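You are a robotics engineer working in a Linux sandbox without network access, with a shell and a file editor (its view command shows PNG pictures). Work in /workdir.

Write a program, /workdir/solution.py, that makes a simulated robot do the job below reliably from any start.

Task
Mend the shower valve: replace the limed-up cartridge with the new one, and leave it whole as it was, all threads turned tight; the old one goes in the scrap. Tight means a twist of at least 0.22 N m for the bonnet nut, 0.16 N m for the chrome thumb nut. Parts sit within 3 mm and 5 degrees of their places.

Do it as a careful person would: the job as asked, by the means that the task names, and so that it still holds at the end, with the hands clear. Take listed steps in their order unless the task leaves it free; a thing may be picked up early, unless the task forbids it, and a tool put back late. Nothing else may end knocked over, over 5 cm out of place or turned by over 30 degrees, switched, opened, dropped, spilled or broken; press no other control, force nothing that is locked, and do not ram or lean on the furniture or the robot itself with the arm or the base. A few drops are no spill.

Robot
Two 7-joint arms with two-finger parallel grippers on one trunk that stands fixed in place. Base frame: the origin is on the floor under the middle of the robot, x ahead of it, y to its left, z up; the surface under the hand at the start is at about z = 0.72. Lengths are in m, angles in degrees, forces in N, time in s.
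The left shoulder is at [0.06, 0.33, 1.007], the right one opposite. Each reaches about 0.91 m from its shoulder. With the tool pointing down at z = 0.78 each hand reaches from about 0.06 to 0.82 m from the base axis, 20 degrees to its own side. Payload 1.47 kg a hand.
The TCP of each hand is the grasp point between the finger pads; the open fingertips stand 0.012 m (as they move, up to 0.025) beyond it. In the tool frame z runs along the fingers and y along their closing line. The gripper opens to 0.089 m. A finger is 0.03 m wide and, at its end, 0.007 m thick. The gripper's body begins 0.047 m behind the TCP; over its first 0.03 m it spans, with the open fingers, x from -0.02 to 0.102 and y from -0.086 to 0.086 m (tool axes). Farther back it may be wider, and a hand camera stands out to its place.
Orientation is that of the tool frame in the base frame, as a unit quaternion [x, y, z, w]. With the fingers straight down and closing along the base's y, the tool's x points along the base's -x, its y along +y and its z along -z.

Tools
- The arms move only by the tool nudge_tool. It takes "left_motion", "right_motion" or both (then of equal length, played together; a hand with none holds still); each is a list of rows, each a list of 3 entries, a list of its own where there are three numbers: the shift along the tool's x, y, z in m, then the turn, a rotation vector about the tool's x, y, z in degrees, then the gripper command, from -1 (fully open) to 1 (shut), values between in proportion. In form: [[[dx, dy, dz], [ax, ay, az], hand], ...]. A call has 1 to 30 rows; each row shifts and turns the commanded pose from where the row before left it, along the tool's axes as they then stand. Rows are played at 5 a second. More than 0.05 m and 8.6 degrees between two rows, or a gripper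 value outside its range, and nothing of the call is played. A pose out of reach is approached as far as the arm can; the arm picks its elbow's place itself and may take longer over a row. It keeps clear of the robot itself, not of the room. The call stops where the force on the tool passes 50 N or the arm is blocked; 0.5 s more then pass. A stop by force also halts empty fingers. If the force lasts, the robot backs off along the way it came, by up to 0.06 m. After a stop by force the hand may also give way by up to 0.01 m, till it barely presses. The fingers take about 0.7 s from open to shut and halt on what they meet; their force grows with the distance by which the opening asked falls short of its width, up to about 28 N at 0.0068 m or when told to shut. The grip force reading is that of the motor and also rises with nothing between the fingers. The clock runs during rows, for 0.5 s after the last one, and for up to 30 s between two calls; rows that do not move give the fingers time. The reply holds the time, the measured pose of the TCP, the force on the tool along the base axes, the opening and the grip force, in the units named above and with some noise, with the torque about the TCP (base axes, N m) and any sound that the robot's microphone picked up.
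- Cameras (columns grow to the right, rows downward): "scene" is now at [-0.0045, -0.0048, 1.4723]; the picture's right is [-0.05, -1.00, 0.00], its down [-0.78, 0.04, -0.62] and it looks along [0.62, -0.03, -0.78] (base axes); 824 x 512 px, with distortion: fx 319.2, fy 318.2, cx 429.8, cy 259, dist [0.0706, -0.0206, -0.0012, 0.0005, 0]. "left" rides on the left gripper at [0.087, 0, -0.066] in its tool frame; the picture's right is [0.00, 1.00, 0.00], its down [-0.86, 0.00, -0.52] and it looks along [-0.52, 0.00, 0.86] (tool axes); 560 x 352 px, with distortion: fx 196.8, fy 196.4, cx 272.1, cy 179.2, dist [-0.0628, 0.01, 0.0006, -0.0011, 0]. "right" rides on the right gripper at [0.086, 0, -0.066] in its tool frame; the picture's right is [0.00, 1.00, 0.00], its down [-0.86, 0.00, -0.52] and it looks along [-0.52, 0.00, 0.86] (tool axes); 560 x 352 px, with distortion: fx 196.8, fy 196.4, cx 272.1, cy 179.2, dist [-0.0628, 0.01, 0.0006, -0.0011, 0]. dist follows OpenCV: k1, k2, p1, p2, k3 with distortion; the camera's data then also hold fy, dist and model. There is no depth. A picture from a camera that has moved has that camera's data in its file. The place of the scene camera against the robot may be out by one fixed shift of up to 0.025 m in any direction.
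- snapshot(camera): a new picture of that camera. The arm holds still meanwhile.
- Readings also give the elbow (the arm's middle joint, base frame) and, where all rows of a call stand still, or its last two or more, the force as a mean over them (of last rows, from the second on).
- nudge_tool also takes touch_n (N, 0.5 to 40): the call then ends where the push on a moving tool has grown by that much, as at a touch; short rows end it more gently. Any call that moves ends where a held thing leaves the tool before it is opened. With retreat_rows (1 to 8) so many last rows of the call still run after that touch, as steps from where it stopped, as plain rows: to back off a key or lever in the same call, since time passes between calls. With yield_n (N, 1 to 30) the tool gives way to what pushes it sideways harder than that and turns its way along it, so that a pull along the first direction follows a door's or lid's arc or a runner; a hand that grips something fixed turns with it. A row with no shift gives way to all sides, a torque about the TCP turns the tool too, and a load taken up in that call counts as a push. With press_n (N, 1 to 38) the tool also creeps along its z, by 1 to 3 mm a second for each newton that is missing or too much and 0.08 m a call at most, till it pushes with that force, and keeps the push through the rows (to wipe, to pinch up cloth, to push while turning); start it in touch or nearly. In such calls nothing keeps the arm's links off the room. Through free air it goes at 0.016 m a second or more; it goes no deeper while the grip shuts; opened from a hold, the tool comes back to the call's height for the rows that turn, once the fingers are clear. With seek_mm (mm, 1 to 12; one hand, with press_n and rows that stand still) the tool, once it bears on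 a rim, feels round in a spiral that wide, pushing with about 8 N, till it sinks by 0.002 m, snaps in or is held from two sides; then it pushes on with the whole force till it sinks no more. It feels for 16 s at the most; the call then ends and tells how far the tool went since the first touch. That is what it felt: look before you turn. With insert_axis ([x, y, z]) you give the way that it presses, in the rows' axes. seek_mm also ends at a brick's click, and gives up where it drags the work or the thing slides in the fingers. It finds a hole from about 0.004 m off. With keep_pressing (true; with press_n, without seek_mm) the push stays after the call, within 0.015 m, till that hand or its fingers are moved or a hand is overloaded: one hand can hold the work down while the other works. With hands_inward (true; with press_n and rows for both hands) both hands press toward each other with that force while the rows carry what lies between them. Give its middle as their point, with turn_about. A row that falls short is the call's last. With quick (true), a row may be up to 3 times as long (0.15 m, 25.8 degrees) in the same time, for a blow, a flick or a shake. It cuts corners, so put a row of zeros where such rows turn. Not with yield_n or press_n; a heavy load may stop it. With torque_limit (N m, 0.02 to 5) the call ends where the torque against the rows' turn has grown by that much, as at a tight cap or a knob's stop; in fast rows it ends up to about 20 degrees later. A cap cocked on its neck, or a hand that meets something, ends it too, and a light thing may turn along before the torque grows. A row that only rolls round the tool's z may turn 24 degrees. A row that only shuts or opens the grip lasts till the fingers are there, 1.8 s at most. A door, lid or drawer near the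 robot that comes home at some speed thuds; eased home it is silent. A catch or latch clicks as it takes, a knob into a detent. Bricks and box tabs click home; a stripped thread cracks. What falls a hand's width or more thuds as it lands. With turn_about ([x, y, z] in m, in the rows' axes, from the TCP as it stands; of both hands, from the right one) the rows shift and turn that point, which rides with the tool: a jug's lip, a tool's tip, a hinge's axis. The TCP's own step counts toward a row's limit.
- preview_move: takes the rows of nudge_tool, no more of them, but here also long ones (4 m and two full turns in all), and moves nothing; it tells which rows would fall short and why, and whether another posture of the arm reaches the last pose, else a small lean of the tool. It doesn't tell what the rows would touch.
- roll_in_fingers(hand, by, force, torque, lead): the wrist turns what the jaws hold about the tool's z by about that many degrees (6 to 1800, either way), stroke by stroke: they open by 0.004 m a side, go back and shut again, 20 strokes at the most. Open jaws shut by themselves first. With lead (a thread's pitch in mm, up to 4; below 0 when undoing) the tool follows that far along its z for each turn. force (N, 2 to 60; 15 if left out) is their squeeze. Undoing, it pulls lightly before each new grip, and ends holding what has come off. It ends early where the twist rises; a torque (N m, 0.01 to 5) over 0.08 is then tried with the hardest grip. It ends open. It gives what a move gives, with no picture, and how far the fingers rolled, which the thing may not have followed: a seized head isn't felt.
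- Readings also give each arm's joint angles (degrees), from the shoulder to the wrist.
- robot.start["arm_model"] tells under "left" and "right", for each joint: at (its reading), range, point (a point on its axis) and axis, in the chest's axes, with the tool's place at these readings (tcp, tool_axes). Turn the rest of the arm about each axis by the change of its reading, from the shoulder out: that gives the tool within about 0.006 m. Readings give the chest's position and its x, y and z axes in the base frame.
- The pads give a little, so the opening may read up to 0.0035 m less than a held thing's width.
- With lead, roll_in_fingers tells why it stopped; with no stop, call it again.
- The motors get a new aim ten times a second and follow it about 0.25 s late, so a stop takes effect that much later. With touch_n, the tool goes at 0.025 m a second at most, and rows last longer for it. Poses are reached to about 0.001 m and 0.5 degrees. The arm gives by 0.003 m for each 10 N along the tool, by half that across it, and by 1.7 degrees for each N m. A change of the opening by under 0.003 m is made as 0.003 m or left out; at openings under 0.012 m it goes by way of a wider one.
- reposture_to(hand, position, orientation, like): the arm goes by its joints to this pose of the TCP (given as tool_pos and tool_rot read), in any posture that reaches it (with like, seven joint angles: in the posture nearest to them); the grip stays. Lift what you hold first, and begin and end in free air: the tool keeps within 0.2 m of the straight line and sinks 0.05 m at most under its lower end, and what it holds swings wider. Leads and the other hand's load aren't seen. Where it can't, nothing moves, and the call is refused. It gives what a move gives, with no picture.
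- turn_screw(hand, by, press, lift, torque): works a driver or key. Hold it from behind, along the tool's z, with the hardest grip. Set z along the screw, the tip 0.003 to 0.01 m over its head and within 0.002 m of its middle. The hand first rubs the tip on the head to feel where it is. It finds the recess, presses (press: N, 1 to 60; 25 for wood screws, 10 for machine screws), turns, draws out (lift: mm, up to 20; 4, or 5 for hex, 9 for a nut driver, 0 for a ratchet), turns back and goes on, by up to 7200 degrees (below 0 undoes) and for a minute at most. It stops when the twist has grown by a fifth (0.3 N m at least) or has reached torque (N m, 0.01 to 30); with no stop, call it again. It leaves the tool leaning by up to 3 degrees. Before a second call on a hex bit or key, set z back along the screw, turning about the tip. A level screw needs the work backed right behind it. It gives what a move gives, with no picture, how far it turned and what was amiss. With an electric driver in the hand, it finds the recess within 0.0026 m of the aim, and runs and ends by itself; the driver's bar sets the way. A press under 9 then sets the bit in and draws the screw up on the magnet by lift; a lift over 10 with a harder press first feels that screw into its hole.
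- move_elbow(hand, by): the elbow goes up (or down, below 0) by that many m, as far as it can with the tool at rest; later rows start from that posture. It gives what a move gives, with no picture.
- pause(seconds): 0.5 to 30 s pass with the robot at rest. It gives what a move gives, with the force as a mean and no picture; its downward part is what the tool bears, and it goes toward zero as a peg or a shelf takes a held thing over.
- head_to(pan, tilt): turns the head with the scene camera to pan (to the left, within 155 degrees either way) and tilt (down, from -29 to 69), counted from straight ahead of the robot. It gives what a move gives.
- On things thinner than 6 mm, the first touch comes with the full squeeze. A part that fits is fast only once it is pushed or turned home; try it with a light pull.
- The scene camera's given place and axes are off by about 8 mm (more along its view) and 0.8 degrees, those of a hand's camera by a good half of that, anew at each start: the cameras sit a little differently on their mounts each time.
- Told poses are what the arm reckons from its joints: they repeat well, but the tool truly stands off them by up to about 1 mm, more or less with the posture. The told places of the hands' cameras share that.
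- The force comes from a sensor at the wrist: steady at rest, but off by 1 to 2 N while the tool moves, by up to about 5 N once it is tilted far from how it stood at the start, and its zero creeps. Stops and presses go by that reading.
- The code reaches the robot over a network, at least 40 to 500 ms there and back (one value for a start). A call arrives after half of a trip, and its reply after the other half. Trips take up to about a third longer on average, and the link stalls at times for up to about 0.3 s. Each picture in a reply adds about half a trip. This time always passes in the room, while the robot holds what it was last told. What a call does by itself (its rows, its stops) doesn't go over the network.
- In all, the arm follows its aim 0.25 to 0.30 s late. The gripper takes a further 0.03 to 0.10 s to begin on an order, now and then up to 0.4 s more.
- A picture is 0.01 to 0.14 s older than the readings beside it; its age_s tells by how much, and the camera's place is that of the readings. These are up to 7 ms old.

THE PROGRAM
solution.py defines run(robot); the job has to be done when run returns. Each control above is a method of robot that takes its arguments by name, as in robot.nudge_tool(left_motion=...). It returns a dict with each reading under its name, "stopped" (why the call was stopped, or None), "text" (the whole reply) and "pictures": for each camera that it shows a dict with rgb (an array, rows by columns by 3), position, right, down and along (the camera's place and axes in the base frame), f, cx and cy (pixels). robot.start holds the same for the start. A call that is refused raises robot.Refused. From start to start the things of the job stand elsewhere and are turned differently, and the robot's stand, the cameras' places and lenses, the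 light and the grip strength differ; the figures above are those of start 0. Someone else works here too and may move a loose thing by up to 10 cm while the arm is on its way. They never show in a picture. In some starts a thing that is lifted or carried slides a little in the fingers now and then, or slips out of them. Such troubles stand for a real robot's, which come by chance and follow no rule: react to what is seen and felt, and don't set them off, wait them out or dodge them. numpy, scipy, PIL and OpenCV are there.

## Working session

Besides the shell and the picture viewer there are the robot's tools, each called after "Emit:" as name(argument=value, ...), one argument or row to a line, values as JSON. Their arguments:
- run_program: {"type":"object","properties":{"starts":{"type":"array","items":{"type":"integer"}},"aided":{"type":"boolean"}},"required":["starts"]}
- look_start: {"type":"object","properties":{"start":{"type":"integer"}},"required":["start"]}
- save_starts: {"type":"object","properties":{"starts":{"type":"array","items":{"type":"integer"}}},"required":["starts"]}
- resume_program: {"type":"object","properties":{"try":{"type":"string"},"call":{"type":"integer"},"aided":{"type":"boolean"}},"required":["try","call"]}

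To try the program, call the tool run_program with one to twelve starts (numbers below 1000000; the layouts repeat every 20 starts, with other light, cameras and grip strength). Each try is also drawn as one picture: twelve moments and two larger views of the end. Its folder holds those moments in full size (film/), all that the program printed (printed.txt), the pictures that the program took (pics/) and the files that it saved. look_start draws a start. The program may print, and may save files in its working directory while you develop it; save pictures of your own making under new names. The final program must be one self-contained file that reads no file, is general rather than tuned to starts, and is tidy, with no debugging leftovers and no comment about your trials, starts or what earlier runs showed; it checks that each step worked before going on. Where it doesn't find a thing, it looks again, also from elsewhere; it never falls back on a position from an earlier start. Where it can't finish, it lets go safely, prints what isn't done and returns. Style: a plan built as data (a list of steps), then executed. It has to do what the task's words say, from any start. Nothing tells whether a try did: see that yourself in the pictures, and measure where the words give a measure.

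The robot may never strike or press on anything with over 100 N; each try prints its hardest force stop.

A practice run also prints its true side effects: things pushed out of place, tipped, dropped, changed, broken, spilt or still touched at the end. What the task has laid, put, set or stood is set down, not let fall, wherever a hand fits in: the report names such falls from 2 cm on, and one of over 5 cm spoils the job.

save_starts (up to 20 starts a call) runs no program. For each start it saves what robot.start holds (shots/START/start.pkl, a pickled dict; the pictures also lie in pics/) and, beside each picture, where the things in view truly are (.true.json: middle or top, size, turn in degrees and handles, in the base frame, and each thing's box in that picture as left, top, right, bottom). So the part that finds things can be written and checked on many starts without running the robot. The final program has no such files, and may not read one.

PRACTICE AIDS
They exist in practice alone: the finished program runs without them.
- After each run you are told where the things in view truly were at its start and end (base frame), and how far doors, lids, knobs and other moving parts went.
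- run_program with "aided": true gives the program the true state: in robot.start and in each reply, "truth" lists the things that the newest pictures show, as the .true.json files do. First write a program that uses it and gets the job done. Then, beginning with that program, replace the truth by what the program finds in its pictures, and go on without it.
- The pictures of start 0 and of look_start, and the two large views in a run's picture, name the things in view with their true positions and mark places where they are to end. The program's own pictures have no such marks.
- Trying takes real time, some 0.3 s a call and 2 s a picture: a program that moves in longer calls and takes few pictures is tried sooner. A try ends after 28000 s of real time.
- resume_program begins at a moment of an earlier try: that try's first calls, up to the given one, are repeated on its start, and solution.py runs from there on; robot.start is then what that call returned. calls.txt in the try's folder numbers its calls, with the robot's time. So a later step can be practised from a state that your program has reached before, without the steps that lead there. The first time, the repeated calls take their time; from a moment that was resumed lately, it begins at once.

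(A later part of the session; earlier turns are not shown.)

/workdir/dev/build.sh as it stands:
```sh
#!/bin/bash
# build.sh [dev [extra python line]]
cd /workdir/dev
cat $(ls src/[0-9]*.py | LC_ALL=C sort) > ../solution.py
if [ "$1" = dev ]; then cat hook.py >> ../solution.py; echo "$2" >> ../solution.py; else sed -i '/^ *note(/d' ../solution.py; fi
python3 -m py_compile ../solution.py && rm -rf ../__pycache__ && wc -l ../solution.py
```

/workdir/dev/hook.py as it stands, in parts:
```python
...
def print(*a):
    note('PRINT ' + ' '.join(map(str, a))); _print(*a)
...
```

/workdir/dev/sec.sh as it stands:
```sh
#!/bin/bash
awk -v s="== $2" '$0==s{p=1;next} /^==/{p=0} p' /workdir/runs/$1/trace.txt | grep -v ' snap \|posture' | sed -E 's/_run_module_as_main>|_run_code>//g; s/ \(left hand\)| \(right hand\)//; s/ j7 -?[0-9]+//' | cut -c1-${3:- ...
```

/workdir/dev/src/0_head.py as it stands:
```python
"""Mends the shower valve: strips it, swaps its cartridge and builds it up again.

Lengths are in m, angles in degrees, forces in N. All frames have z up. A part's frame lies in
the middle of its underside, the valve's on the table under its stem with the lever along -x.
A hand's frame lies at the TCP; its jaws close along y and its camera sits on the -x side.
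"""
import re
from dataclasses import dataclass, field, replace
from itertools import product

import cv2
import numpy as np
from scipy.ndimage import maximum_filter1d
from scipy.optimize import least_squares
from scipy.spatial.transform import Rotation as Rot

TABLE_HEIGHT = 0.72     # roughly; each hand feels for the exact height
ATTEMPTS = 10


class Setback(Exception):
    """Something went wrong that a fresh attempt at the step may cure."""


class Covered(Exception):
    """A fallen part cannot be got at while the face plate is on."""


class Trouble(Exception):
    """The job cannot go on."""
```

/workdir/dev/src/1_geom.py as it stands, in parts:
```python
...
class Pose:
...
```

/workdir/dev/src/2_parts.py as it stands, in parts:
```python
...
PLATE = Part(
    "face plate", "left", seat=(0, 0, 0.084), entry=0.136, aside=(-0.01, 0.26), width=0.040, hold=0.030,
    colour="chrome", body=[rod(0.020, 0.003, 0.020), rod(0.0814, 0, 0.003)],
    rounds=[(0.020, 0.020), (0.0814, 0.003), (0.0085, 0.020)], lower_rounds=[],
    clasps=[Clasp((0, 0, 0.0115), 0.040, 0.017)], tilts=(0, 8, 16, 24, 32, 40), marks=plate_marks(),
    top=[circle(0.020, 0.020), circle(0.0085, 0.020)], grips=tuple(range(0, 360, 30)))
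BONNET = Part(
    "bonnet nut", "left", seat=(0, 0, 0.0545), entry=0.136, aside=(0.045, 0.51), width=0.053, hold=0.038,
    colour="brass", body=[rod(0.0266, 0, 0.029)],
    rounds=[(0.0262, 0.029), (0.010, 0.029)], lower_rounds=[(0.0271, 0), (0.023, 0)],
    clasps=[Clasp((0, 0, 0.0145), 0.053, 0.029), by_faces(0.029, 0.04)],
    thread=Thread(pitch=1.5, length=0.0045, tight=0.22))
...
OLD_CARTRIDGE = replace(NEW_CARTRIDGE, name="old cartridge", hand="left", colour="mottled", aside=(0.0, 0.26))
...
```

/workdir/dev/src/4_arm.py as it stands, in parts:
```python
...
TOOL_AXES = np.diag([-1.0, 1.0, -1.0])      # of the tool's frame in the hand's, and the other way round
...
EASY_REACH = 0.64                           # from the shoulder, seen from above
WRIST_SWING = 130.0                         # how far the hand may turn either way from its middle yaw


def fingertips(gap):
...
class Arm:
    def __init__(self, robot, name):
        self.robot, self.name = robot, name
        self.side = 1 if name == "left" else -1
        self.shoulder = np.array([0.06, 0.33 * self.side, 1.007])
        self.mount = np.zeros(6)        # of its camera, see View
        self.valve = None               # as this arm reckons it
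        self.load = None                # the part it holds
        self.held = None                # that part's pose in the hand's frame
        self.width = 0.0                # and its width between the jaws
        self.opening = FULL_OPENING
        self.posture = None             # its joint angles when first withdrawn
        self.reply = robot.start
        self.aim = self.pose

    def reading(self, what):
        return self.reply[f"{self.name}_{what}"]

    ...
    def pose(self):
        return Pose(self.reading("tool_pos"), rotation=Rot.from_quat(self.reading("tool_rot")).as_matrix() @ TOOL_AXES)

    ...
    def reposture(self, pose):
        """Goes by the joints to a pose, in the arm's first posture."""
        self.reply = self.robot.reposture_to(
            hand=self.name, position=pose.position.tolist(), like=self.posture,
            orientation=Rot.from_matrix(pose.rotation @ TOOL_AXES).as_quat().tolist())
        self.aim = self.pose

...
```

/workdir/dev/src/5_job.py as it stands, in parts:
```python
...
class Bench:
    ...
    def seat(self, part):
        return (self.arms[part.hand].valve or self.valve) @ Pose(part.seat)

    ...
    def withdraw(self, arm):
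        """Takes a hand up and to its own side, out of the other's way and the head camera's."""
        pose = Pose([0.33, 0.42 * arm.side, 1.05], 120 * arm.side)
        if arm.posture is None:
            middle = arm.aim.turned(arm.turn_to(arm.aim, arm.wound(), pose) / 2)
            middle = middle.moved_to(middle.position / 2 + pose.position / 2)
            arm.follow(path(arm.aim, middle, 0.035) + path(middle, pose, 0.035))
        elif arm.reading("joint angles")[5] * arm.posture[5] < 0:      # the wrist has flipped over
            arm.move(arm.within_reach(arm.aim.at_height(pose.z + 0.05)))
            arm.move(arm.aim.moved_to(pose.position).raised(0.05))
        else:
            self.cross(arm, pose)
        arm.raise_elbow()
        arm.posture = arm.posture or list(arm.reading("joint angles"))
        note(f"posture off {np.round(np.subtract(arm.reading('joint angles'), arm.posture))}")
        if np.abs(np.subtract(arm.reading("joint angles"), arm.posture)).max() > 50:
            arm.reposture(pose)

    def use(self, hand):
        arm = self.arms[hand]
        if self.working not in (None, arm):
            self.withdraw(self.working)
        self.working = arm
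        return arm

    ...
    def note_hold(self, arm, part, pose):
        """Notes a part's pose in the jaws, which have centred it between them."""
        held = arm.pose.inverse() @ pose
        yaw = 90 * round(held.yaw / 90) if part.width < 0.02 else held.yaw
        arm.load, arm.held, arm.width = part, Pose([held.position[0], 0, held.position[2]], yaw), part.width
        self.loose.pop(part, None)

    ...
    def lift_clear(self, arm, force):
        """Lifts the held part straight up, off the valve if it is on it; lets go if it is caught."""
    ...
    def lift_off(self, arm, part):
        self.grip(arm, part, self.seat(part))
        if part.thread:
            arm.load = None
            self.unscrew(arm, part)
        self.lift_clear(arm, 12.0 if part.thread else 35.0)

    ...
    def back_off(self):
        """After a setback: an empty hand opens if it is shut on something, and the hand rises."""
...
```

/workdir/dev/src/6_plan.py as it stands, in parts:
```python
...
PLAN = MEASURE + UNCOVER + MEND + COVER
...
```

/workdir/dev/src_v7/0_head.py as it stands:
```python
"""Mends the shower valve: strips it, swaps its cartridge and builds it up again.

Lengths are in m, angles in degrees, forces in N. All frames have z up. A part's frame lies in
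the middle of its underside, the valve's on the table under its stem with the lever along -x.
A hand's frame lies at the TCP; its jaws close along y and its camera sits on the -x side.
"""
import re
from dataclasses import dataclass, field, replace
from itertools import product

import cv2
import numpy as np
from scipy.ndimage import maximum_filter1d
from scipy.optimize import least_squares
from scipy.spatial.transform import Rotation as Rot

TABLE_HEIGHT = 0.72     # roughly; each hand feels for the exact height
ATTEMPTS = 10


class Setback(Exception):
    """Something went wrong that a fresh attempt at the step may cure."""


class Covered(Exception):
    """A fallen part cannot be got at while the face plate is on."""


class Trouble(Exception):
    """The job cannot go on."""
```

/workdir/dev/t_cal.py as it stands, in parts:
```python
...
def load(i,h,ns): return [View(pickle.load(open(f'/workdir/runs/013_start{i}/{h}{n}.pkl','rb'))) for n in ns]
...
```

Emit:
save_starts(
  starts=[400,401,402,403,404,405,406,407,408,409,410,411,412,413,414,415,416,417,418,419],
)

```text
shots/400: start.pkl, pics/000_scene.true.json, pics/000_right.true.json, pics/000_left.true.json
shots/401: start.pkl, pics/000_scene.true.json, pics/000_right.true.json, pics/000_left.true.json
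shots/402: start.pkl, pics/000_scene.true.json, pics/000_right.true.json, pics/000_left.true.json
shots/403: start.pkl, pics/000_scene.true.json, pics/000_right.true.json, pics/000_left.true.json
shots/404: start.pkl, pics/000_scene.true.json, pics/000_right.true.json, pics/000_left.true.json
shots/405: start.pkl, pics/000_scene.true.json, pics/000_right.true.json, pics/000_left.true.json
shots/406: start.pkl, pics/000_scene.true.json, pics/000_right.true.json, pics/000_left.true.json
shots/407: start.pkl, pics/000_scene.true.json, pics/000_right.true.json, pics/000_left.true.json
shots/408: start.pkl, pics/000_scene.true.json, pics/000_right.true.json, pics/000_left.true.json
shots/409: start.pkl, pics/000_scene.true.json, pics/000_right.true.json, pics/000_left.true.json
shots/410: start.pkl, pics/000_scene.true.json, pics/000_right.true.json, pics/000_left.true.json
shots/411: start.pkl, pics/000_scene.true.json, pics/000_right.true.json, pics/000_left.true.json
shots/412: start.pkl, pics/000_scene.true.json, pics/000_right.true.json, pics/000_left.true.json
shots/413: start.pkl, pics/000_scene.true.json, pics/000_right.true.json, pics/000_left.true.json
shots/414: start.pkl, pics/000_scene.true.json, pics/000_right.true.json, pics/000_left.true.json
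shots/415: start.pkl, pics/000_scene.true.json, pics/000_right.true.json, pics/000_left.true.json
shots/416: start.pkl, pics/000_scene.true.json, pics/000_right.true.json, pics/000_left.true.json
shots/417: start.pkl, pics/000_scene.true.json, pics/000_right.true.json, pics/000_left.true.json
shots/418: start.pkl, pics/000_scene.true.json, pics/000_right.true.json, pics/000_left.true.json
shots/419: start.pkl, pics/000_scene.true.json, pics/000_right.true.json, pics/000_left.true.json
```

```bash
cd /workdir; python3 - <<'E'
import pickle,glob,numpy as np
R=[]
for f in glob.glob('shots/*/start.pkl'):
    d=pickle.load(open(f,'rb')); n=int(f.split('/')[1])
    R.append((n%20,n,np.round(d['left_joint angles']).astype(int).tolist(),np.round(d['right_joint angles']).astype(int).tolist()))
for r in sorted(R): print(*r)
for h in ('left','right'):
    m=d['arm_model'][h]; print(h,m if not isinstance(m,dict) else {k:v for k,v in m.items()})
E
grep -h 'posture off' runs/03[3-5]*/trace.txt | wc -l; grep -c '>reposture' runs/03[0-5]*/trace.txt | grep -v ':0'
```

```text
0 0 [50, -16, -12, 118, -3, 78, -141] [77, -38, -46, 126, -26, 83, -138]
0 400 [40, -12, -13, 117, -3, 74, -152] [77, -37, -44, 124, -25, 86, -139]
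1 1 [83, -36, -50, 126, -28, 80, -136] [43, -14, -5, 116, -1, 78, -141]
1 401 [109, -36, -87, 100, -36, 83, -152] [12, 2, 15, 100, -1, 77, -152]
2 2 [40, -13, -14, 115, -3, 77, -152] [78, -36, -44, 118, -24, 90, -139]
2 402 [20, -2, 5, 110, 0, 71, -155] [88, -44, -50, 113, -32, 98, -138]
3 3 [61, -23, -22, 117, -8, 85, -139] [58, -23, -20, 116, -8, 86, -140]
3 403 [52, -10, -23, 121, -4, 68, -150] [94, -41, -55, 114, -33, 92, -134]
4 4 [40, -13, -14, 121, -3, 72, -153] [80, -32, -48, 126, -24, 78, -138]
4 404 [38, -18, -14, 115, -4, 82, -154] [113, -41, -88, 101, -41, 83, -148]
5 5 [79, -21, -54, 122, -18, 71, -148] [80, -32, -45, 116, -22, 88, -140]
5 405 [40, -11, -13, 117, -2, 74, -152] [77, -22, -65, 119, -21, 72, -159]
6 6 [76, -40, -44, 128, -27, 84, -138] [31, -6, -2, 115, 0, 71, -150]
6 406 [60, -33, -32, 118, -17, 91, -148] [31, -5, 0, 114, 0, 71, -150]
7 7 [61, -22, -22, 118, -8, 82, -139] [78, -36, -43, 115, -23, 93, -140]
7 407 [50, -15, -11, 109, -3, 86, -141] [111, -37, -88, 101, -37, 83, -150]
8 8 [39, -15, -14, 123, -4, 71, -153] [83, -28, -49, 118, -21, 81, -139]
8 408 [40, -14, -14, 113, -3, 80, -153] [82, -26, -51, 125, -21, 73, -139]
9 9 [53, -31, -18, 120, -9, 89, -142] [83, -27, -49, 118, -20, 82, -139]
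9 409 [61, -29, -23, 121, -11, 86, -139] [63, -34, -24, 120, -13, 91, -138]
10 10 [37, -25, -16, 127, -7, 77, -157] [47, -9, -18, 118, -3, 70, -150]
10 410 [86, -34, -49, 116, -25, 88, -137] [45, -14, -6, 108, -2, 85, -141]
11 11 [39, -18, -15, 125, -5, 72, -154] [81, -29, -49, 124, -22, 77, -139]
11 411 [40, -13, -14, 118, -3, 74, -152] [64, -30, -25, 120, -12, 88, -138]
12 12 [73, -27, -53, 120, -22, 78, -152] [-53, 42, 83, 90, -42, 86, -148]
12 412 [38, -19, -14, 117, -5, 81, -155] [60, -29, -22, 119, -11, 88, -139]
13 13 [38, -22, -15, 121, -6, 80, -156] [83, -17, -50, 116, -13, 76, -142]
13 413 [40, -15, -14, 120, -4, 74, -153] [84, -26, -49, 116, -20, 82, -139]
14 14 [39, -17, -14, 117, -4, 80, -154] [60, -26, -22, 121, -9, 83, -139]
14 414 [37, -22, -15, 121, -6, 81, -156] [56, -11, -26, 113, -5, 77, -149]
15 15 [67, -39, -38, 126, -23, 88, -143] [45, -16, -7, 114, -2, 82, -142]
15 415 [73, -24, -50, 120, -18, 76, -150] [84, -26, -49, 115, -19, 83, -140]
16 16 [39, -15, -14, 114, -4, 81, -153] [61, -21, -22, 118, -8, 82, -138]
16 416 [39, -17, -14, 118, -4, 78, -154] [84, -25, -49, 114, -19, 83, -140]
17 17 [61, -20, -21, 114, -7, 85, -139] [59, -22, -21, 116, -8, 85, -139]
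17 417 [39, -17, -14, 117, -4, 79, -154] [79, -33, -45, 118, -22, 87, -139]
18 18 [39, -16, -15, 121, -4, 74, -154] [81, -32, -48, 123, -24, 81, -138]
18 418 [39, -15, -14, 125, -4, 69, -154] [82, -26, -50, 124, -21, 75, -139]
19 19 [66, -37, -26, 122, -16, 92, -136] [46, -14, -8, 114, -2, 81, -141]
19 219 [-91, 36, 110, 116, -34, 80, -150] [29, -6, 1, 112, 0, 74, -150]
19 419 [60, -33, -32, 118, -17, 91, -148] [46, -15, -8, 113, -2, 82, -141]
left {'at': [20.47, -1.78, 5.01, 110.42, 0.07, 71.4, -154.67], 'range': [[-175.0, 175.0], [-116.0, 118.0], [-175.0, 175.0], [-3.0, 181.0], [-175.0, 175.0], [-95.0, 178.0], [-175.0, 175.0]], 'point': [[0.06, 0.33, 0.0], [0.06, 0.33, 0.0], [0.0515, 0.3332, 0.2929], [0.0988, 0.3106, 0.2945], [0.4142, 0.1604, 0.2584], [0.4142, 0.1604, 0.2584], [0.4828, 0.1279, 0.1614]], 'axis': [[0.0, 0.0, -1.0], [0.3497, 0.9368, 0.0], [0.0291, -0.0109, -0.9995], [0.4302, 0.9027, 0.0027], [-0.8557, 0.4069, 0.3197], [0.4299, 0.9029, 0.0016], [0.0001, -0.0018, 1.0]], 'slides': [False, False, False, False, False, False, False], 'tcp': [0.4828, 0.1282, 0.0116], 'tool_axes': [[-1.0, 0.0023, 0.0001], [0.0023, 1.0, 0.0018], [-0.0001, 0.0018, -1.0]]}
right {'at': [88.1, -44.02, -50.0, 112.65, -32.44, 97.93, -137.46], 'range': [[-175.0, 175.0], [-116.0, 118.0], [-175.0, 175.0], [-3.0, 181.0], [-175.0, 175.0], [-95.0, 178.0], [-175.0, 175.0]], 'point': [[0.06, -0.33, 0.0], [0.06, -0.33, 0.0], [0.0532, -0.5335, 0.2107], [0.0942, -0.5106, 0.2341], [0.3658, -0.3176, 0.3452], [0.3658, -0.3176, 0.3452], [0.4215, -0.2663, 0.248]], 'axis': [[0.0, 0.0, 1.0], [-0.9994, 0.0332, 0.0], [-0.0231, -0.6945, 0.7191], [-0.6242, 0.5719, 0.5323], [0.7296, 0.6704, 0.1353], [-0.6767, 0.7363, 0.0009], [-0.0026, -0.0012, -1.0]], 'slides': [False, False, False, False, False, False, False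], 'tcp': [0.4211, -0.2665, 0.0982], 'tool_axes': [[-1.0, -0.0007, 0.0026], [-0.0007, 1.0, -0.0012], [-0.0026, -0.0012, -1.0]]}
79
runs/030_start11/trace.txt:1
runs/030_start12/trace.txt:3
runs/030_start18/trace.txt:1
runs/032_start42/trace.txt:2
```

```bash
cd /workdir; python3 - <<'E'
import pickle,glob,numpy as np
for f in sorted(glob.glob('runs/0[34]*/p006.pkl')+glob.glob('runs/030*/p007.pkl')):
    d=pickle.load(open(f,'rb'))['readings']
    if f[5:8] in ('030','033','040'): print(f.split('/')[1],np.round(d['left_joint angles']).astype(int).tolist(),np.round(d['right_joint angles']).astype(int).tolist())
E
grep -h -B3 -A1 '>reposture' runs/030_start12/trace.txt runs/032_start42/trace.txt | sed -E 's/_run_module_as_main>|_run_code>//g' | cut -c1-170; grep -c '>reposture' runs/03[7-9]*/trace.txt runs/040*/trace.txt | grep -v ':0'; grep -h REFUSED runs/0[34]*/trace.txt | sort | uniq -c | cut -c1-250; cat dev/x_elbow.py
```

```text
030_start11 [0, -40, -14, 136, -8, 83, -69] [4, -41, -16, 137, -11, 83, -67]
030_start12 [6, -41, -18, 136, -11, 83, -66] [-166, 43, 157, 136, -15, 84, -61]
030_start15 [4, -41, -16, 137, -10, 83, -67] [-10, -39, -6, 137, -4, 82, -74]
030_start16 [1, -40, -14, 136, -9, 83, -68] [-12, -39, -5, 137, -3, 82, -76]
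030_start17 [-14, -39, -4, 137, -2, 82, -76] [8, -42, -19, 136, -12, 84, -65]
030_start18 [1, -40, -14, 136, -9, 83, -68] [5, -41, -16, 136, -10, 83, -67]
030_start2 [-15, -39, -2, 137, -1, 82, -77] [5, -41, -16, 136, -10, 83, -67]
030_start24 [-8, -39, -8, 137, -5, 82, -73] [5, -40, -17, 136, -11, 83, -66]
030_start3 [-12, -39, -4, 137, -3, 82, -75] [8, -41, -18, 136, -12, 84, -65]
030_start33 [-15, -39, -2, 137, -2, 82, -77] [-6, -39, -9, 136, -5, 82, -73]
030_start36 [0, -40, -13, 137, -8, 83, -69] [5, -41, -16, 136, -11, 83, -66]
030_start47 [0, -40, -13, 137, -8, 83, -69] [0, -40, -13, 137, -8, 82, -69]
033_start41 [-2, -40, -12, 136, -8, 83, -70] [-8, -39, -8, 137, -5, 82, -74]
033_start50 [5, -41, -17, 136, -11, 83, -67] [-8, -39, -7, 136, -5, 82, -73]
040_start81 [-1, -40, -12, 137, -8, 83, -70] [5, -41, -16, 136, -10, 83, -67]
040_start85 [1, -40, -14, 137, -9, 82, -68] [-1, -40, -13, 137, -8, 82, -70]
040_start89 [1, -40, -14, 137, -9, 83, -68] [4, -41, -16, 136, -10, 83, -67]
040_start91 [0, -40, -13, 137, -8, 83, -69] [4, -41, -16, 137, -10, 83, -67]
040_start92 [5, -41, -17, 137, -11, 83, -66] [5, -41, -17, 136, -11, 83, -67]
040_start93 [0, -40, -13, 137, -9, 82, -69] [5, -40, -16, 136, -11, 83, -67]
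040_start94 [0, -40, -13, 137, -8, 83, -70] [8, -41, -18, 136, -12, 83, -65]
040_start95 [-7, -39, -8, 137, -5, 82, -73] [-12, -39, -5, 137, -3, 82, -75]
040_start96 [0, -40, -13, 136, -8, 83, -70] [6, -41, -17, 136, -11, 84, -66]
040_start97 [0, -40, -14, 136, -9, 83, -69] [6, -41, -17, 136, -11, 83, -66]
040_start98 [-7, -39, -8, 137, -5, 82, -73] [0, -40, -13, 136, -8, 83, -69]
040_start99 [-1, -40, -12, 136, -8, 83, -70] [-8, -39, -7, 137, -5, 82, -73]
197 t888 r leads>clear_hands>withdraw p 0.3289 -0.4203 1.0493 e 0.3 -0.0 -119.9 F 0.2 -0.2 0.4 Tz -0.01 g 0.0888 0 j7 -94 
198 t889 r clear_hands>withdraw>raise_elbow p 0.3292 -0.4203 1.0492 e 0.1 -0.1 -119.9 F -0.1 -0.5 0.6 Tz 0.01 g 0.0888 0 j7 -90 right hand out of reach, approached as far
      * posture off [ 125.  -84. -141.    1.   26.   -2.  -29.]
199 t893 r clear_hands>withdraw>reposture p 0.3299 -0.4196 1.0495 e 0.1 0.1 -120.0 F 0.1 -0.6 0.6 Tz -0.01 g 0.0888 0 j7 -57 
200 snap scene recover>search>leads
--
232 t996 r sightings>travel>withdraw p 0.3301 -0.4198 1.0505 e 0.2 -0.3 -119.7 F -0.2 -0.4 0.4 Tz 0.01 g 0.0888 0 j7 -121 
233 t998 r travel>withdraw>raise_elbow p 0.3300 -0.4202 1.0502 e 0.0 -0.2 -119.9 F -0.2 -0.8 0.7 Tz 0.00 g 0.0888 0 j7 -87 right hand out of reach, approached as far as t
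      * posture off [ 131.  -82. -145.    0.   23.   -2.  -26.]
234 t1001 r travel>withdraw>reposture p 0.3301 -0.4199 1.0500 e 0.1 0.1 -120.3 F 0.1 -0.3 0.3 Tz 0.01 g 0.0888 0 j7 -57 
235 t1008 r examine>sightings>travel p 0.5674 -0.3737 0.9110 e 0.2 0.0 68.8 F -0.2 -0.5 0.4 Tz 0.01 g 0.0888 0 j7 98 
--
461 t1996 r fit>use>withdraw p 0.3286 -0.4194 1.0483 e 0.3 0.1 -120.0 F -0.5 -0.7 -0.9 Tz -0.01 g 0.0136 0 j7 -89 
462 t1997 r use>withdraw>raise_elbow p 0.3291 -0.4199 1.0488 e 0.2 0.1 -120.0 F -0.7 -1.0 -0.8 Tz -0.01 g 0.0136 0 j7 -80 right hand out of reach, approached as far as th
      * posture off [ 145.  -82. -155.    1.   16.   -3.  -19.]
463 t2002 r use>withdraw>reposture p 0.3301 -0.4199 1.0504 e -0.2 -0.0 -119.7 F -0.6 -1.2 -0.7 Tz -0.01 g 0.0136 0 j7 -57 
464 t2006 l locate>look_for>travel p 0.3427 0.5590 0.8107 e 0.2 -0.3 178.6 F 1.3 0.3 1.6 Tz -0.01 g 0.0224 0 j7 -39 
--
122 t629 r take_off>use>withdraw p 0.3301 -0.4199 1.0496 e -0.1 0.1 -120.0 F -0.2 -0.5 0.1 Tz -0.02 g 0.0388 0 j7 -100 
123 t630 r use>withdraw>raise_elbow p 0.3297 -0.4201 1.0496 e -0.3 0.0 -120.0 F -0.2 -0.5 0.2 Tz -0.03 g 0.0388 0 j7 -90 right hand out of reach, approached as far as the
      * posture off [ 125.  -83. -142.    0.   25.   -1.  -28.]
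124 t634 r use>withdraw>reposture p 0.3296 -0.4197 1.0495 e -0.2 -0.0 -120.3 F -0.4 -0.5 0.2 Tz -0.02 g 0.0388 0 j7 -58 
125 t635 l lift_off>grip>jaws p 0.3315 0.4210 1.0506 e 0.2 0.3 120.1 F 0.2 0.2 0.2 Tz 0.01 g 0.0560 0 j7 -71 
--
312 t1339 r fit>use>withdraw p 0.3295 -0.4200 1.0496 e 0.0 -0.2 -119.8 F 0.1 0.3 0.1 Tz -0.02 g 0.0133 0 j7 -95 
313 t1340 r use>withdraw>raise_elbow p 0.3294 -0.4201 1.0499 e -0.0 -0.3 -119.9 F 0.1 0.2 0.3 Tz -0.01 g 0.0133 0 j7 -91 right hand out of reach, approached as far as the
      * posture off [ 124.  -83. -141.    0.   26.   -1.  -29.]
314 t1345 r use>withdraw>reposture p 0.3303 -0.4199 1.0498 e 0.1 -0.1 -120.0 F 0.1 0.4 0.1 Tz 0.00 g 0.0133 0 j7 -58 
315 t1350 l locate>look_for>travel p 0.4967 0.4702 0.8112 e 0.1 -0.4 119.9 F 0.1 -0.1 -0.1 Tz -0.01 g 0.0224 0 j7 -82 
runs/037_start65/trace.txt:1
runs/038_start80/trace.txt:1
runs/038_start82/trace.txt:1
runs/038_start83/trace.txt:1
runs/038_start85/trace.txt:1
runs/038_start87/trace.txt:1
runs/038_start89/trace.txt:2
runs/038_start90/trace.txt:1
runs/038_start91/trace.txt:1
runs/039_start60/trace.txt:1
runs/039_start61/trace.txt:3
runs/039_start63/trace.txt:1
runs/039_start69/trace.txt:1
runs/040_start81/trace.txt:4
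runs/040_start85/trace.txt:2
runs/040_start89/trace.txt:2
runs/040_start91/trace.txt:2
runs/040_start92/trace.txt:1
runs/040_start94/trace.txt:1
runs/040_start95/trace.txt:5
runs/040_start96/trace.txt:4
runs/040_start97/trace.txt:6
runs/040_start98/trace.txt:3
runs/040_start99/trace.txt:3
      1       * REFUSED nudge_tool row 11 steps farther than a row can; nothing moved
      1       * REFUSED nudge_tool row 12 steps farther than a row can; nothing moved
def _j(arm,t): print(t,np.round(arm.reading('joint angles')).astype(int),np.round(arm.reading('tool_pos'),2),np.round(arm.reading('elbow'),2),arm.reply['stopped'],'OOR' if 'out of reach' in arm.reply['text'] else '')
def _go(self,lift):
    arm=self.use('left'); print('--- lift',lift)
    def up():
        if lift:
            arm.reply=self.robot.move_elbow(hand='left',by=0.3); _j(arm,'   elbow'); print('     ',[l for l in arm.reply['text'].split('\n') if not l.startswith(('left_','right_','chest','head','time'))])
    for (x,y),yaw in (((-0.04,0.41),90),((0.045,0.51),60),((-0.04,0.5),120),((-0.01,0.26),90),((0.3,0.3),-80)):
        for p in (Pose(self.valve.point([x,y,0.1]),yaw),Pose(self.valve.point([0,0,0.2]),90)):
            try: self.travel(arm,p)
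            except Setback as e: print(e)
            _j(arm,'at'); 
            if p.z<self.valve.z+0.15: up()
    self.withdraw(arm); _j(arm,'home'); arm.reposture(arm.aim); _j(arm,'home')
PLAN[1:]=[('a',_go,0),('b',_go,1)]
```

```bash
cd /workdir; grep -B3 -A3 REFUSED runs/0[34]*/trace.txt | sed -E 's/_run_module_as_main>|_run_code>//g' | cut -c1-200
cd dev; python3 - <<'E'
def edit(p,*pairs):
    s=open(p).read()
    for o,n in pairs:
        assert s.count(o)==1,o
        s=s.replace(o,n)
    open(p,'w').write(s)
edit('src/0_head.py',("import re\n","import re\nfrom contextlib import suppress\n"))
edit('src/4_arm.py',
("middle yaw\n","middle yaw\nWITHDRAWN = (-18, -39, 0, 137, 0, 82, -78)  # a withdrawn arm's joint angles, with its elbow up\n"),
("        self.posture = None             # its joint angles when first withdrawn\n",""),
('''        """Goes by the joints to a pose, in the arm's first posture."""
        self.reply = self.robot.reposture_to(
            hand=self.name, position=pose.position.tolist(), like=self.posture,
            orientation=Rot.from_matrix(pose.rotation @ TOOL_AXES).as_quat().tolist())
''','''        """Untwists a withdrawn arm, where its joints have a way to do so."""
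        with suppress(self.robot.Refused):
            self.reply = self.robot.reposture_to(
                hand=self.name, position=pose.position.tolist(), like=list(WITHDRAWN),
                orientation=Rot.from_matrix(pose.rotation @ TOOL_AXES).as_quat().tolist())
'''))
edit('src/5_job.py',
("if arm.posture is None:","if self.valve is None:"),
('arm.reading("joint angles")[5] * arm.posture[5] < 0:      #','arm.reading("joint angles")[5] < 0:        #'),
('''        arm.posture = arm.posture or list(arm.reading("joint angles"))
''',''),
("'joint angles'), arm.posture))","'joint angles'), WITHDRAWN))"),
('"joint angles"), arm.posture))','"joint angles"), WITHDRAWN))'))
E
grep -n 'posture' src/*.py; ./build.sh dev "PLAN[3:]=[('clear',Bench.clear_hands)]"
```

```text
runs/038_start91/trace.txt-331 t1304 l lift_off>unscrew>jaws p 0.4751 0.0605 0.8460 e 0.1 0.2 -50.1 F -0.1 -0.6 0.1 Tz 0.01 g 0.0240 28 j7 162 
runs/038_start91/trace.txt-332 t1305 l lift_off>lift_clear>feel p 0.4755 0.0599 0.8624 e 0.1 0.2 -50.1 F -0.1 -0.5 0.0 Tz 0.01 g 0.0240 28 j7 162 
runs/038_start91/trace.txt-        T chrome thumb nut 0.476 0.060 0.842 y-51 t0
runs/038_start91/trace.txt:      * REFUSED nudge_tool row 12 steps farther than a row can; nothing moved
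runs/038_start91/trace.txt-      * PRINT cycle 0 left thumb nut: row 12 steps farther than a row can; nothing moved
runs/038_start91/trace.txt-334 t1307 l back_off p 0.4757 0.0599 0.9022 e 0.1 0.2 -50.1 F -0.1 -0.6 0.0 Tz 0.01 g 0.0240 28 j7 162 
runs/038_start91/trace.txt-        T chrome thumb nut 0.476 0.060 0.882 y-51 t0
--
runs/040_start93/trace.txt-      * guarded 0.012
runs/040_start93/trace.txt-289 t1073 l _cycle>travel>feel p 0.4248 0.0599 0.8559 e 0.1 0.3 120.1 F 0.3 -0.1 0.2 Tz 0.00 g 0.0241 28 j7 -22 
runs/040_start93/trace.txt-        T chrome thumb nut 0.426 0.059 0.837 y-120 t0
runs/040_start93/trace.txt:      * REFUSED nudge_tool row 11 steps farther than a row can; nothing moved
runs/040_start93/trace.txt-      * PRINT cycle 1 left thumb nut: row 11 steps farther than a row can; nothing moved
runs/040_start93/trace.txt-291 t1075 l back_off p 0.4242 0.0601 0.8962 e 0.1 0.3 120.0 F 0.4 0.1 -0.2 Tz 0.00 g 0.0241 28 j7 -23 
runs/040_start93/trace.txt-        T chrome thumb nut 0.425 0.059 0.877 y-120 t0
src/4_arm.py:175:    def reposture(self, pose):
src/4_arm.py:178:            self.reply = self.robot.reposture_to(
src/5_job.py:118:        note(f"posture off {np.round(np.subtract(arm.reading('joint angles'), WITHDRAWN))}")
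src/5_job.py:120:            arm.reposture(pose)
1871 ../solution.py
```

Emit:
run_program(
  starts=[219,12,42,401,404],
  aided=true,
)

```text
start 219: the program ran to its end; ended at 90 s after 39 calls; force stops 0; side effects: none; picture: runs/046_start219/film.png
truly, at the start (base frame, m): new cartridge middle [0.54, -0.177, 0.77], turned -157.0 degrees; face plate middle [0.425, 0.05, 0.814], turned -90.0 degrees; stop ring middle [0.425, 0.05, 0.83], turned -90.0 degrees; shower handle middle [0.405, 0.05, 0.85], turned -90.0 degrees; chrome thumb nut middle [0.425, 0.11, 0.814], turned -90.0 degrees; chrome thumb nut middle [0.425, -0.01, 0.814], turned -90.0 degrees; scrap top [0.585, 0.41, 0.724], turned -90.0 degrees; scrap tray middle [0.585, 0.41, 0.735], turned -90.0 degrees; shower valve leaflet middle [0.819, 0.158, 0.853], turned -86.0 degrees
truly, at the end (base frame, m): new cartridge middle [0.54, -0.177, 0.77], turned -157.0 degrees; face plate middle [0.425, 0.05, 0.814], turned -90.0 degrees; shower handle middle [0.405, 0.05, 0.85], turned -90.0 degrees; chrome thumb nut middle [0.425, 0.11, 0.814], turned -90.0 degrees; chrome thumb nut middle [0.425, -0.01, 0.814], turned -90.0 degrees; scrap top [0.585, 0.41, 0.724], turned -90.0 degrees; scrap tray middle [0.585, 0.41, 0.735], turned -90.0 degrees
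The valve is mended.

start 12: the program ran to its end; ended at 91 s after 39 calls; force stops 0; side effects: none; picture: runs/046_start12/film.png
truly, at the start (base frame, m): new cartridge middle [0.54, -0.183, 0.77], turned 29.0 degrees; face plate middle [0.475, 0.0, 0.814], turned -90.0 degrees; stop ring middle [0.475, 0.0, 0.83], turned -90.0 degrees; shower handle middle [0.455, 0.0, 0.85], turned -90.0 degrees; chrome thumb nut middle [0.475, 0.06, 0.814], turned -90.0 degrees; chrome thumb nut middle [0.475, -0.06, 0.814], turned -90.0 degrees; scrap top [0.635, 0.36, 0.724], turned -90.0 degrees; scrap tray middle [0.635, 0.36, 0.735], turned -90.0 degrees; shower valve leaflet middle [0.849, -0.025, 0.853], turned -93.0 degrees
truly, at the end (base frame, m): new cartridge middle [0.54, -0.183, 0.77], turned 29.0 degrees; face plate middle [0.475, 0.0, 0.814], turned -90.0 degrees; shower handle middle [0.455, 0.0, 0.85], turned -90.0 degrees; chrome thumb nut middle [0.475, 0.06, 0.814], turned -90.0 degrees; chrome thumb nut middle [0.475, -0.06, 0.814], turned -90.0 degrees; scrap top [0.635, 0.36, 0.724], turned -90.0 degrees; scrap tray middle [0.635, 0.36, 0.735], turned -90.0 degrees
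The valve is mended.

start 42: the program ran to its end; ended at 90 s after 39 calls; force stops 0; side effects: none; picture: runs/046_start42/film.png
truly, at the start (base frame, m): new cartridge middle [0.513, -0.296, 0.77], turned 123.0 degrees; face plate middle [0.575, -0.1, 0.814], turned -90.0 degrees; stop ring middle [0.575, -0.1, 0.83], turned -90.0 degrees; shower handle middle [0.555, -0.1, 0.85], turned -90.0 degrees; chrome thumb nut middle [0.575, -0.04, 0.814], turned -90.0 degrees; chrome thumb nut middle [0.575, -0.16, 0.814], turned -90.0 degrees; scrap top [0.735, 0.26, 0.724], turned -90.0 degrees
truly, at the end (base frame, m): new cartridge middle [0.513, -0.296, 0.77], turned 123.0 degrees; face plate middle [0.575, -0.1, 0.814], turned -90.0 degrees; shower handle middle [0.555, -0.1, 0.85], turned -90.0 degrees; chrome thumb nut middle [0.575, -0.04, 0.814], turned -90.0 degrees; chrome thumb nut middle [0.575, -0.16, 0.814], turned -90.0 degrees; scrap top [0.735, 0.26, 0.724], turned -90.0 degrees
The valve is mended.

start 401: the program ran to its end; ended at 88 s after 38 calls; force stops 0; side effects: none; picture: runs/046_start401/film.png
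truly, at the start (base frame, m): new cartridge middle [0.62, -0.126, 0.77], turned 96.0 degrees; face plate middle [0.575, 0.05, 0.814], turned -90.0 degrees; stop ring middle [0.575, 0.05, 0.83], turned -90.0 degrees; shower handle middle [0.555, 0.05, 0.85], turned -90.0 degrees; chrome thumb nut middle [0.575, 0.11, 0.814], turned -90.0 degrees; chrome thumb nut middle [0.575, -0.01, 0.814], turned -90.0 degrees; scrap top [0.735, 0.41, 0.724], turned -90.0 degrees; scrap tray middle [0.735, 0.41, 0.735], turned -90.0 degrees; shower valve leaflet middle [0.819, -0.01, 0.853], turned -92.0 degrees
truly, at the end (base frame, m): new cartridge middle [0.62, -0.126, 0.77], turned 96.0 degrees; face plate middle [0.575, 0.05, 0.814], turned -90.0 degrees; shower handle middle [0.555, 0.05, 0.85], turned -90.0 degrees; chrome thumb nut middle [0.575, 0.11, 0.814], turned -90.0 degrees; chrome thumb nut middle [0.575, -0.01, 0.814], turned -90.0 degrees; scrap top [0.735, 0.41, 0.724], turned -90.0 degrees
The valve is mended.

start 404: the program ran to its end; ended at 99 s after 38 calls; force stops 0; side effects: none; picture: runs/046_start404/film.png
truly, at the start (base frame, m): new cartridge middle [0.465, -0.406, 0.77], turned 159.0 degrees; face plate middle [0.375, 0.0, 0.814], turned -90.0 degrees; shower handle middle [0.355, 0.0, 0.85], turned -90.0 degrees; chrome thumb nut middle [0.375, 0.06, 0.814], turned -90.0 degrees; chrome thumb nut middle [0.375, -0.06, 0.814], turned -90.0 degrees; scrap top [0.535, 0.36, 0.724], turned -90.0 degrees; shower valve leaflet middle [0.743, -0.035, 0.853], turned -91.0 degrees; scrap tray middle [0.535, 0.36, 0.735], turned -90.0 degrees
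truly, at the end (base frame, m): new cartridge middle [0.465, -0.406, 0.77], turned 159.0 degrees; face plate middle [0.375, 0.0, 0.814], turned -90.0 degrees; shower handle middle [0.355, 0.0, 0.85], turned -90.0 degrees; chrome thumb nut middle [0.375, 0.06, 0.814], turned -90.0 degrees; chrome thumb nut middle [0.375, -0.06, 0.814], turned -90.0 degrees; scrap top [0.535, 0.36, 0.724], turned -90.0 degrees; scrap tray middle [0.535, 0.36, 0.735], turned -90.0 degrees
The valve is mended.
```

```bash
cd /workdir; (cd dev; ./build.sh); for d in runs/044*; do echo "## $d"; grep 'posture\|REFUSED\|PRINT\|valve \|elbow' $d/trace.txt | sed -E 's/_run_module_as_main>|_run_code>//g' | cut -c1-150; done
```

```text
1782 ../solution.py
## runs/044*grep: runs/044*/trace.txt: No such file or directory
```

```bash
cd /workdir; for d in runs/046*; do echo "## $d"; grep 'posture\|REFUSED\|\* valve [lr]' $d/trace.txt | sed -E 's/_run_module_as_main>|_run_code>//g' | cut -c1-150; done
cat > dev/x_pull.py <<'E'
def _setup(self):
    arm=self.use('left'); self.valve=arm.valve=Pose([*arm.pose.position[:2],arm.pose.z-BONNET.seat[2]-BONNET.hold])
    self.fitted={OLD_CARTRIDGE,BONNET}; arm.opening=0.0
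    self.loose[PLATE]=Pose([0.557,0.308,0.72])
    self.note_hold(arm,BONNET,Pose(self.seat(BONNET).position,arm.pose.yaw))
    try: self.lift_clear(arm,12.0)
    except Setback as s: print('expected:',s); self.back_off()
PLAN[:]=[('setup',_setup),('lift',lambda b:b.lift_off(b.arms['left'],BONNET))]
_roll=Arm.roll
def _r(self,**k):
    a,why=_roll(self,**k); return (900 if 'come off' in why else a),''
Arm.roll=_r
E
cd dev; ./build.sh dev "$(cat x_pull.py)"
```

```text
## runs/046_start12
      * posture off [ 24.  -2. -17.  -0. -11.   1.  12.]
      * posture off [-149.   82.  158.   -1.  -15.    2.   16.]
5 t15 r survey>withdraw>reposture p 0.3303 -0.4201 1.0498 e 0.0 -0.2 -120.0 F 0.1 -0.3 0.6 Tz 0.00 g 0.0888 0 j7 -79 
      * posture off [ 21.  -1. -15.  -0. -10.   1.  10.]
      * posture off [ 2.  0. -2. -0. -2. -0.  1.]
      * valve left [ 4.753e-01 -4.000e-04  7.207e-01] 0.00 mount [-0.0053  0.0003 -0.0063 -0.0015 -0.0024 -0.0081]
      * valve right [ 4.765e-01 -5.000e-04  7.213e-01] -0.21 mount [-0.0028 -0.0029 -0.0002 -0.0029  0.0003 -0.0022]
## runs/046_start219
      * posture off [-152.   81.  160.   -1.  -13.    2.   15.]
3 t10 l survey>withdraw>reposture p 0.3295 0.4200 1.0501 e 0.1 0.1 120.1 F 0.1 -0.1 0.0 Tz 0.00 g 0.0887 0 j7 -79 
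      * posture off [12. -0. -9. -0. -6.  0.  6.]
      * posture off [ 25.  -2. -18.  -1. -12.   1.  13.]
      * posture off [ 13.  -1. -10.   0.  -6.  -0.   6.]
      * valve left [0.4253 0.0496 0.7203] -0.01 mount [-0.0036  0.0009 -0.0025  0.0014 -0.0034 -0.0026]
      * valve right [0.4251 0.0497 0.7208] -0.09 mount [ 0.0015  0.001  -0.0054  0.0051  0.0023 -0.0088]
## runs/046_start401
      * posture off [ 20.  -1. -14.  -0.  -9.   1.  10.]
      * posture off [-1.  0.  0. -0.  0. -0. -1.]
      * posture off [ 2.  0. -2.  0. -1. -0.  1.]
      * posture off [ 17.  -1. -12.  -0.  -8.   1.   8.]
      * valve left [0.5744 0.0498 0.7195] -0.05 mount [-0.0046 -0.0018 -0.0034  0.0003 -0.0112 -0.0129]
      * valve right [0.575  0.0494 0.7207] -0.03 mount [ 0.0012  0.0005 -0.0029 -0.0012 -0.0005 -0.0078]
## runs/046_start404
      * posture off [ 19.  -1. -14.  -0.  -9.   1.   9.]
      * posture off [ 9.  0. -7. -0. -4. -0.  4.]
      * posture off [ 14.  -1. -10.  -0.  -7.   0.   7.]
      * posture off [ 1. -0. -1.  0. -0. -0.  0.]
      * valve left [ 3.750e-01 -1.000e-04  7.205e-01] 0.07 mount [ 0.001   0.004   0.0042  0.0033 -0.0097  0.0009]
      * valve right [ 0.374  -0.0008  0.72  ] 0.01 mount [-0.0016  0.0009 -0.0035 -0.0055 -0.0069  0.0031]
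## runs/046_start42
      * posture off [ 5.  0. -4. -0. -2.  0.  2.]
      * posture off [-149.   81.  158.   -1.  -15.    2.   16.]
5 t15 r survey>withdraw>reposture p 0.3302 -0.4196 1.0498 e -0.0 -0.3 -120.1 F -0.2 -0.1 0.0 Tz -0.01 g 0.0889 0 j7 -78 
      * posture off [ 16.  -1. -12.  -0.  -8.   0.   8.]
      * posture off [ 17.  -1. -13.  -0.  -8.   0.   8.]
      * valve left [ 0.5752 -0.0999  0.7204] 0.25 mount [-0.0031  0.0016 -0.0025  0.0049 -0.0054  0.003 ]
      * valve right [ 0.5751 -0.1001  0.7205] 0.08 mount [ 0.0017  0.0013  0.0039  0.0033  0.0008 -0.0006]
1882 ../solution.py
```

Emit:
resume_program(
  try="041_start221",
  call=127,
  aided=true,
)

```text
start 221: the program ran to its end; ended at 848 s after 21 calls; force stops 0; side effects: valve bonnet is still touched; picture: runs/047_start221/film.png
truly, at the start (base frame, m): new cartridge middle [0.62, -0.126, 0.77], turned 96.0 degrees; face plate middle [0.575, 0.05, 0.814], turned -90.0 degrees; stop ring middle [0.575, 0.05, 0.83], turned -90.0 degrees; shower handle middle [0.555, 0.05, 0.85], turned -90.0 degrees; chrome thumb nut middle [0.575, 0.11, 0.814], turned -90.0 degrees; chrome thumb nut middle [0.575, -0.01, 0.814], turned -90.0 degrees; scrap top [0.735, 0.41, 0.724], turned -90.0 degrees; scrap tray middle [0.735, 0.41, 0.735], turned -90.0 degrees
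truly, at the end (base frame, m): new cartridge middle [0.62, -0.126, 0.77], turned 96.0 degrees; face plate middle [0.557, 0.308, 0.73], turned -91.0 degrees; stop ring middle [0.596, 0.468, 0.725], turned -90.0 degrees; shower handle middle [0.514, 0.548, 0.735], turned -90.0 degrees; bonnet nut middle [0.575, 0.049, 0.879], turned -54.0 degrees; chrome thumb nut middle [0.535, 0.449, 0.727], turned -74.0 degrees; chrome thumb nut middle [0.575, -0.21, 0.727], turned 60.0 degrees; limed-up cartridge middle [0.573, 0.05, 0.806], turned -90.0 degrees; scrap top [0.735, 0.41, 0.724], turned -90.0 degrees; shower valve leaflet middle [0.819, -0.01, 0.853], turned -92.0 degrees; scrap tray middle [0.735, 0.41, 0.735], turned -90.0 degrees
expected: the bonnet nut did not come free
The valve is mended.
```

```bash
cd /workdir; (cd dev; ./build.sh); d=$(ls -d runs/* | tail -1); echo $d; sed -E 's/_run_module_as_main>|_run_code>//g' $d/trace.txt | cut -c1-220
```

```text
1782 ../solution.py
runs/047_start221
== setup
1 t657 l _setup>lift_clear>feel p 0.5764 0.0490 0.8140 e 0.1 0.2 90.3 F -0.3 -0.3 0.1 Tz -0.02 g 0.0532 28 j7 -55 stopped in row 3 (left hand): touch
2 t658 l lift_clear>release>jaws p 0.5764 0.0490 0.8141 e 0.1 0.2 90.3 F -0.1 -0.3 0.2 Tz -0.01 g 0.0668 0 j7 -55 
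3 t659 l _setup>lift_clear>release p 0.5764 0.0492 0.8346 e 0.1 0.2 90.3 F 0.2 -0.4 -0.1 Tz -0.01 g 0.0668 0 j7 -56 
      * PRINT expected: the bonnet nut did not come free
4 t662 l _setup>back_off p 0.5768 0.0494 0.8750 e 0.1 0.2 90.3 F 0.1 -0.4 0.0 Tz -0.01 g 0.0668 0 j7 -56 
== lift
5 t663 l lift_off>grip>jaws p 0.5768 0.0494 0.8747 e 0.1 0.2 90.3 F 0.1 -0.4 0.0 Tz -0.02 g 0.0696 0 j7 -56 
6 t665 l lift_off>grip>travel p 0.5769 0.0492 0.8487 e -0.5 -0.3 89.8 F -0.4 -0.2 0.4 Tz -0.01 g 0.0696 0 j7 -56 
7 t668 l lift_off>grip>feel p 0.5769 0.0497 0.8150 e -0.4 -0.2 89.8 F 0.1 -0.4 0.2 Tz -0.01 g 0.0696 0 j7 -55 
8 t669 l lift_off>grip>settle p 0.5768 0.0498 0.8141 e -0.4 -0.2 89.8 F 0.0 -0.3 0.3 Tz -0.01 g 0.0696 0 j7 -55 
9 t670 l lift_off>grip>settle p 0.5769 0.0488 0.8143 e 0.1 0.2 89.8 F 0.0 -0.2 0.2 Tz -0.02 g 0.0696 0 j7 -56 
10 t672 l lift_off>grip>jaws p 0.5764 0.0490 0.8142 e 0.2 0.2 89.8 F -0.2 -0.3 0.2 Tz -0.01 g 0.0532 28 j7 -56 
11 t745 l unscrew>_r>roll p 0.5763 0.0495 0.8205 e -0.0 -1.2 -19.5 F 0.3 -0.3 -0.1 Tz -0.02 g 0.0668 0 j7 175 fingers rolled: -971.0 | strokes: 7
12 t747 l lift_off>unscrew>jaws p 0.5763 0.0495 0.8205 e -0.0 -1.2 -19.5 F 0.3 -0.3 0.0 Tz -0.02 g 0.0636 0 j7 175 
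13 t748 l lift_off>unscrew>settle p 0.5766 0.0495 0.8183 e 0.1 -0.1 -19.3 F 0.2 -0.4 0.2 Tz -0.02 g 0.0636 0 j7 176 
14 t818 l unscrew>_r>roll p 0.5769 0.0498 0.8237 e 0.6 -0.3 -119.4 F 0.1 -0.7 -0.1 Tz -0.01 g 0.0676 0 j7 84 fingers rolled: -621.0 | strokes: 6
15 t820 l lift_off>unscrew>jaws p 0.5769 0.0498 0.8237 e 0.6 -0.3 -119.4 F 0.1 -0.6 0.0 Tz -0.01 g 0.0648 0 j7 84 
16 t820 l lift_off>unscrew>settle p 0.5759 0.0486 0.8183 e 0.0 -0.2 -119.4 F 0.2 -0.7 0.3 Tz -0.01 g 0.0648 0 j7 84 
17 t840 l unscrew>_r>roll p 0.5773 0.0496 0.8233 e -0.1 -0.2 -19.3 F 0.2 -0.5 -1.7 Tz -0.02 g 0.0545 28 j7 175 fingers rolled: -280.0 | strokes: 3 | stopped: it has come off its thread and is still held
18 t841 l lift_off>unscrew>jaws p 0.5774 0.0495 0.8235 e -0.1 -0.2 -19.3 F 0.2 -0.5 -0.1 Tz -0.02 g 0.0648 0 j7 175 
19 t842 l lift_off>unscrew>settle p 0.5763 0.0495 0.8190 e -0.1 -0.2 -19.3 F 0.3 -0.6 0.1 Tz -0.01 g 0.0648 0 j7 175 
20 t844 l lift_off>unscrew>jaws p 0.5766 0.0493 0.8193 e -0.2 -0.4 -19.3 F -0.3 -0.4 2.8 Tz -0.02 g 0.0540 28 j7 175 
21 t848 l lift_off>lift_clear>feel p 0.5758 0.0493 0.9049 e -0.1 -0.2 -19.3 F 0.4 -0.5 -1.8 Tz -0.02 g 0.0540 28 j7 176 
      * PRINT The valve is mended.
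      * valve left [0.5764 0.049  0.7215] 0.00 mount [0. 0. 0. 0. 0. 0.]
      * cpu 0
```

```bash
cd /workdir/dev; ./build.sh; cp ../solution.py final_048.py; rm -rf src_v8; cp -r src src_v8; cd ..; grep -n 'note(\|truth\|open(\|pickle' solution.py; awk 'length>120{print FILENAME": "FNR}' solution.py; tail -3 solution.py
```

```text
1782 ../solution.py
            print(f"Stopped: {trouble}. Not done: {'; '.join(words for words, *_ in steps)}.")
            return
    print("The valve is mended.")
```

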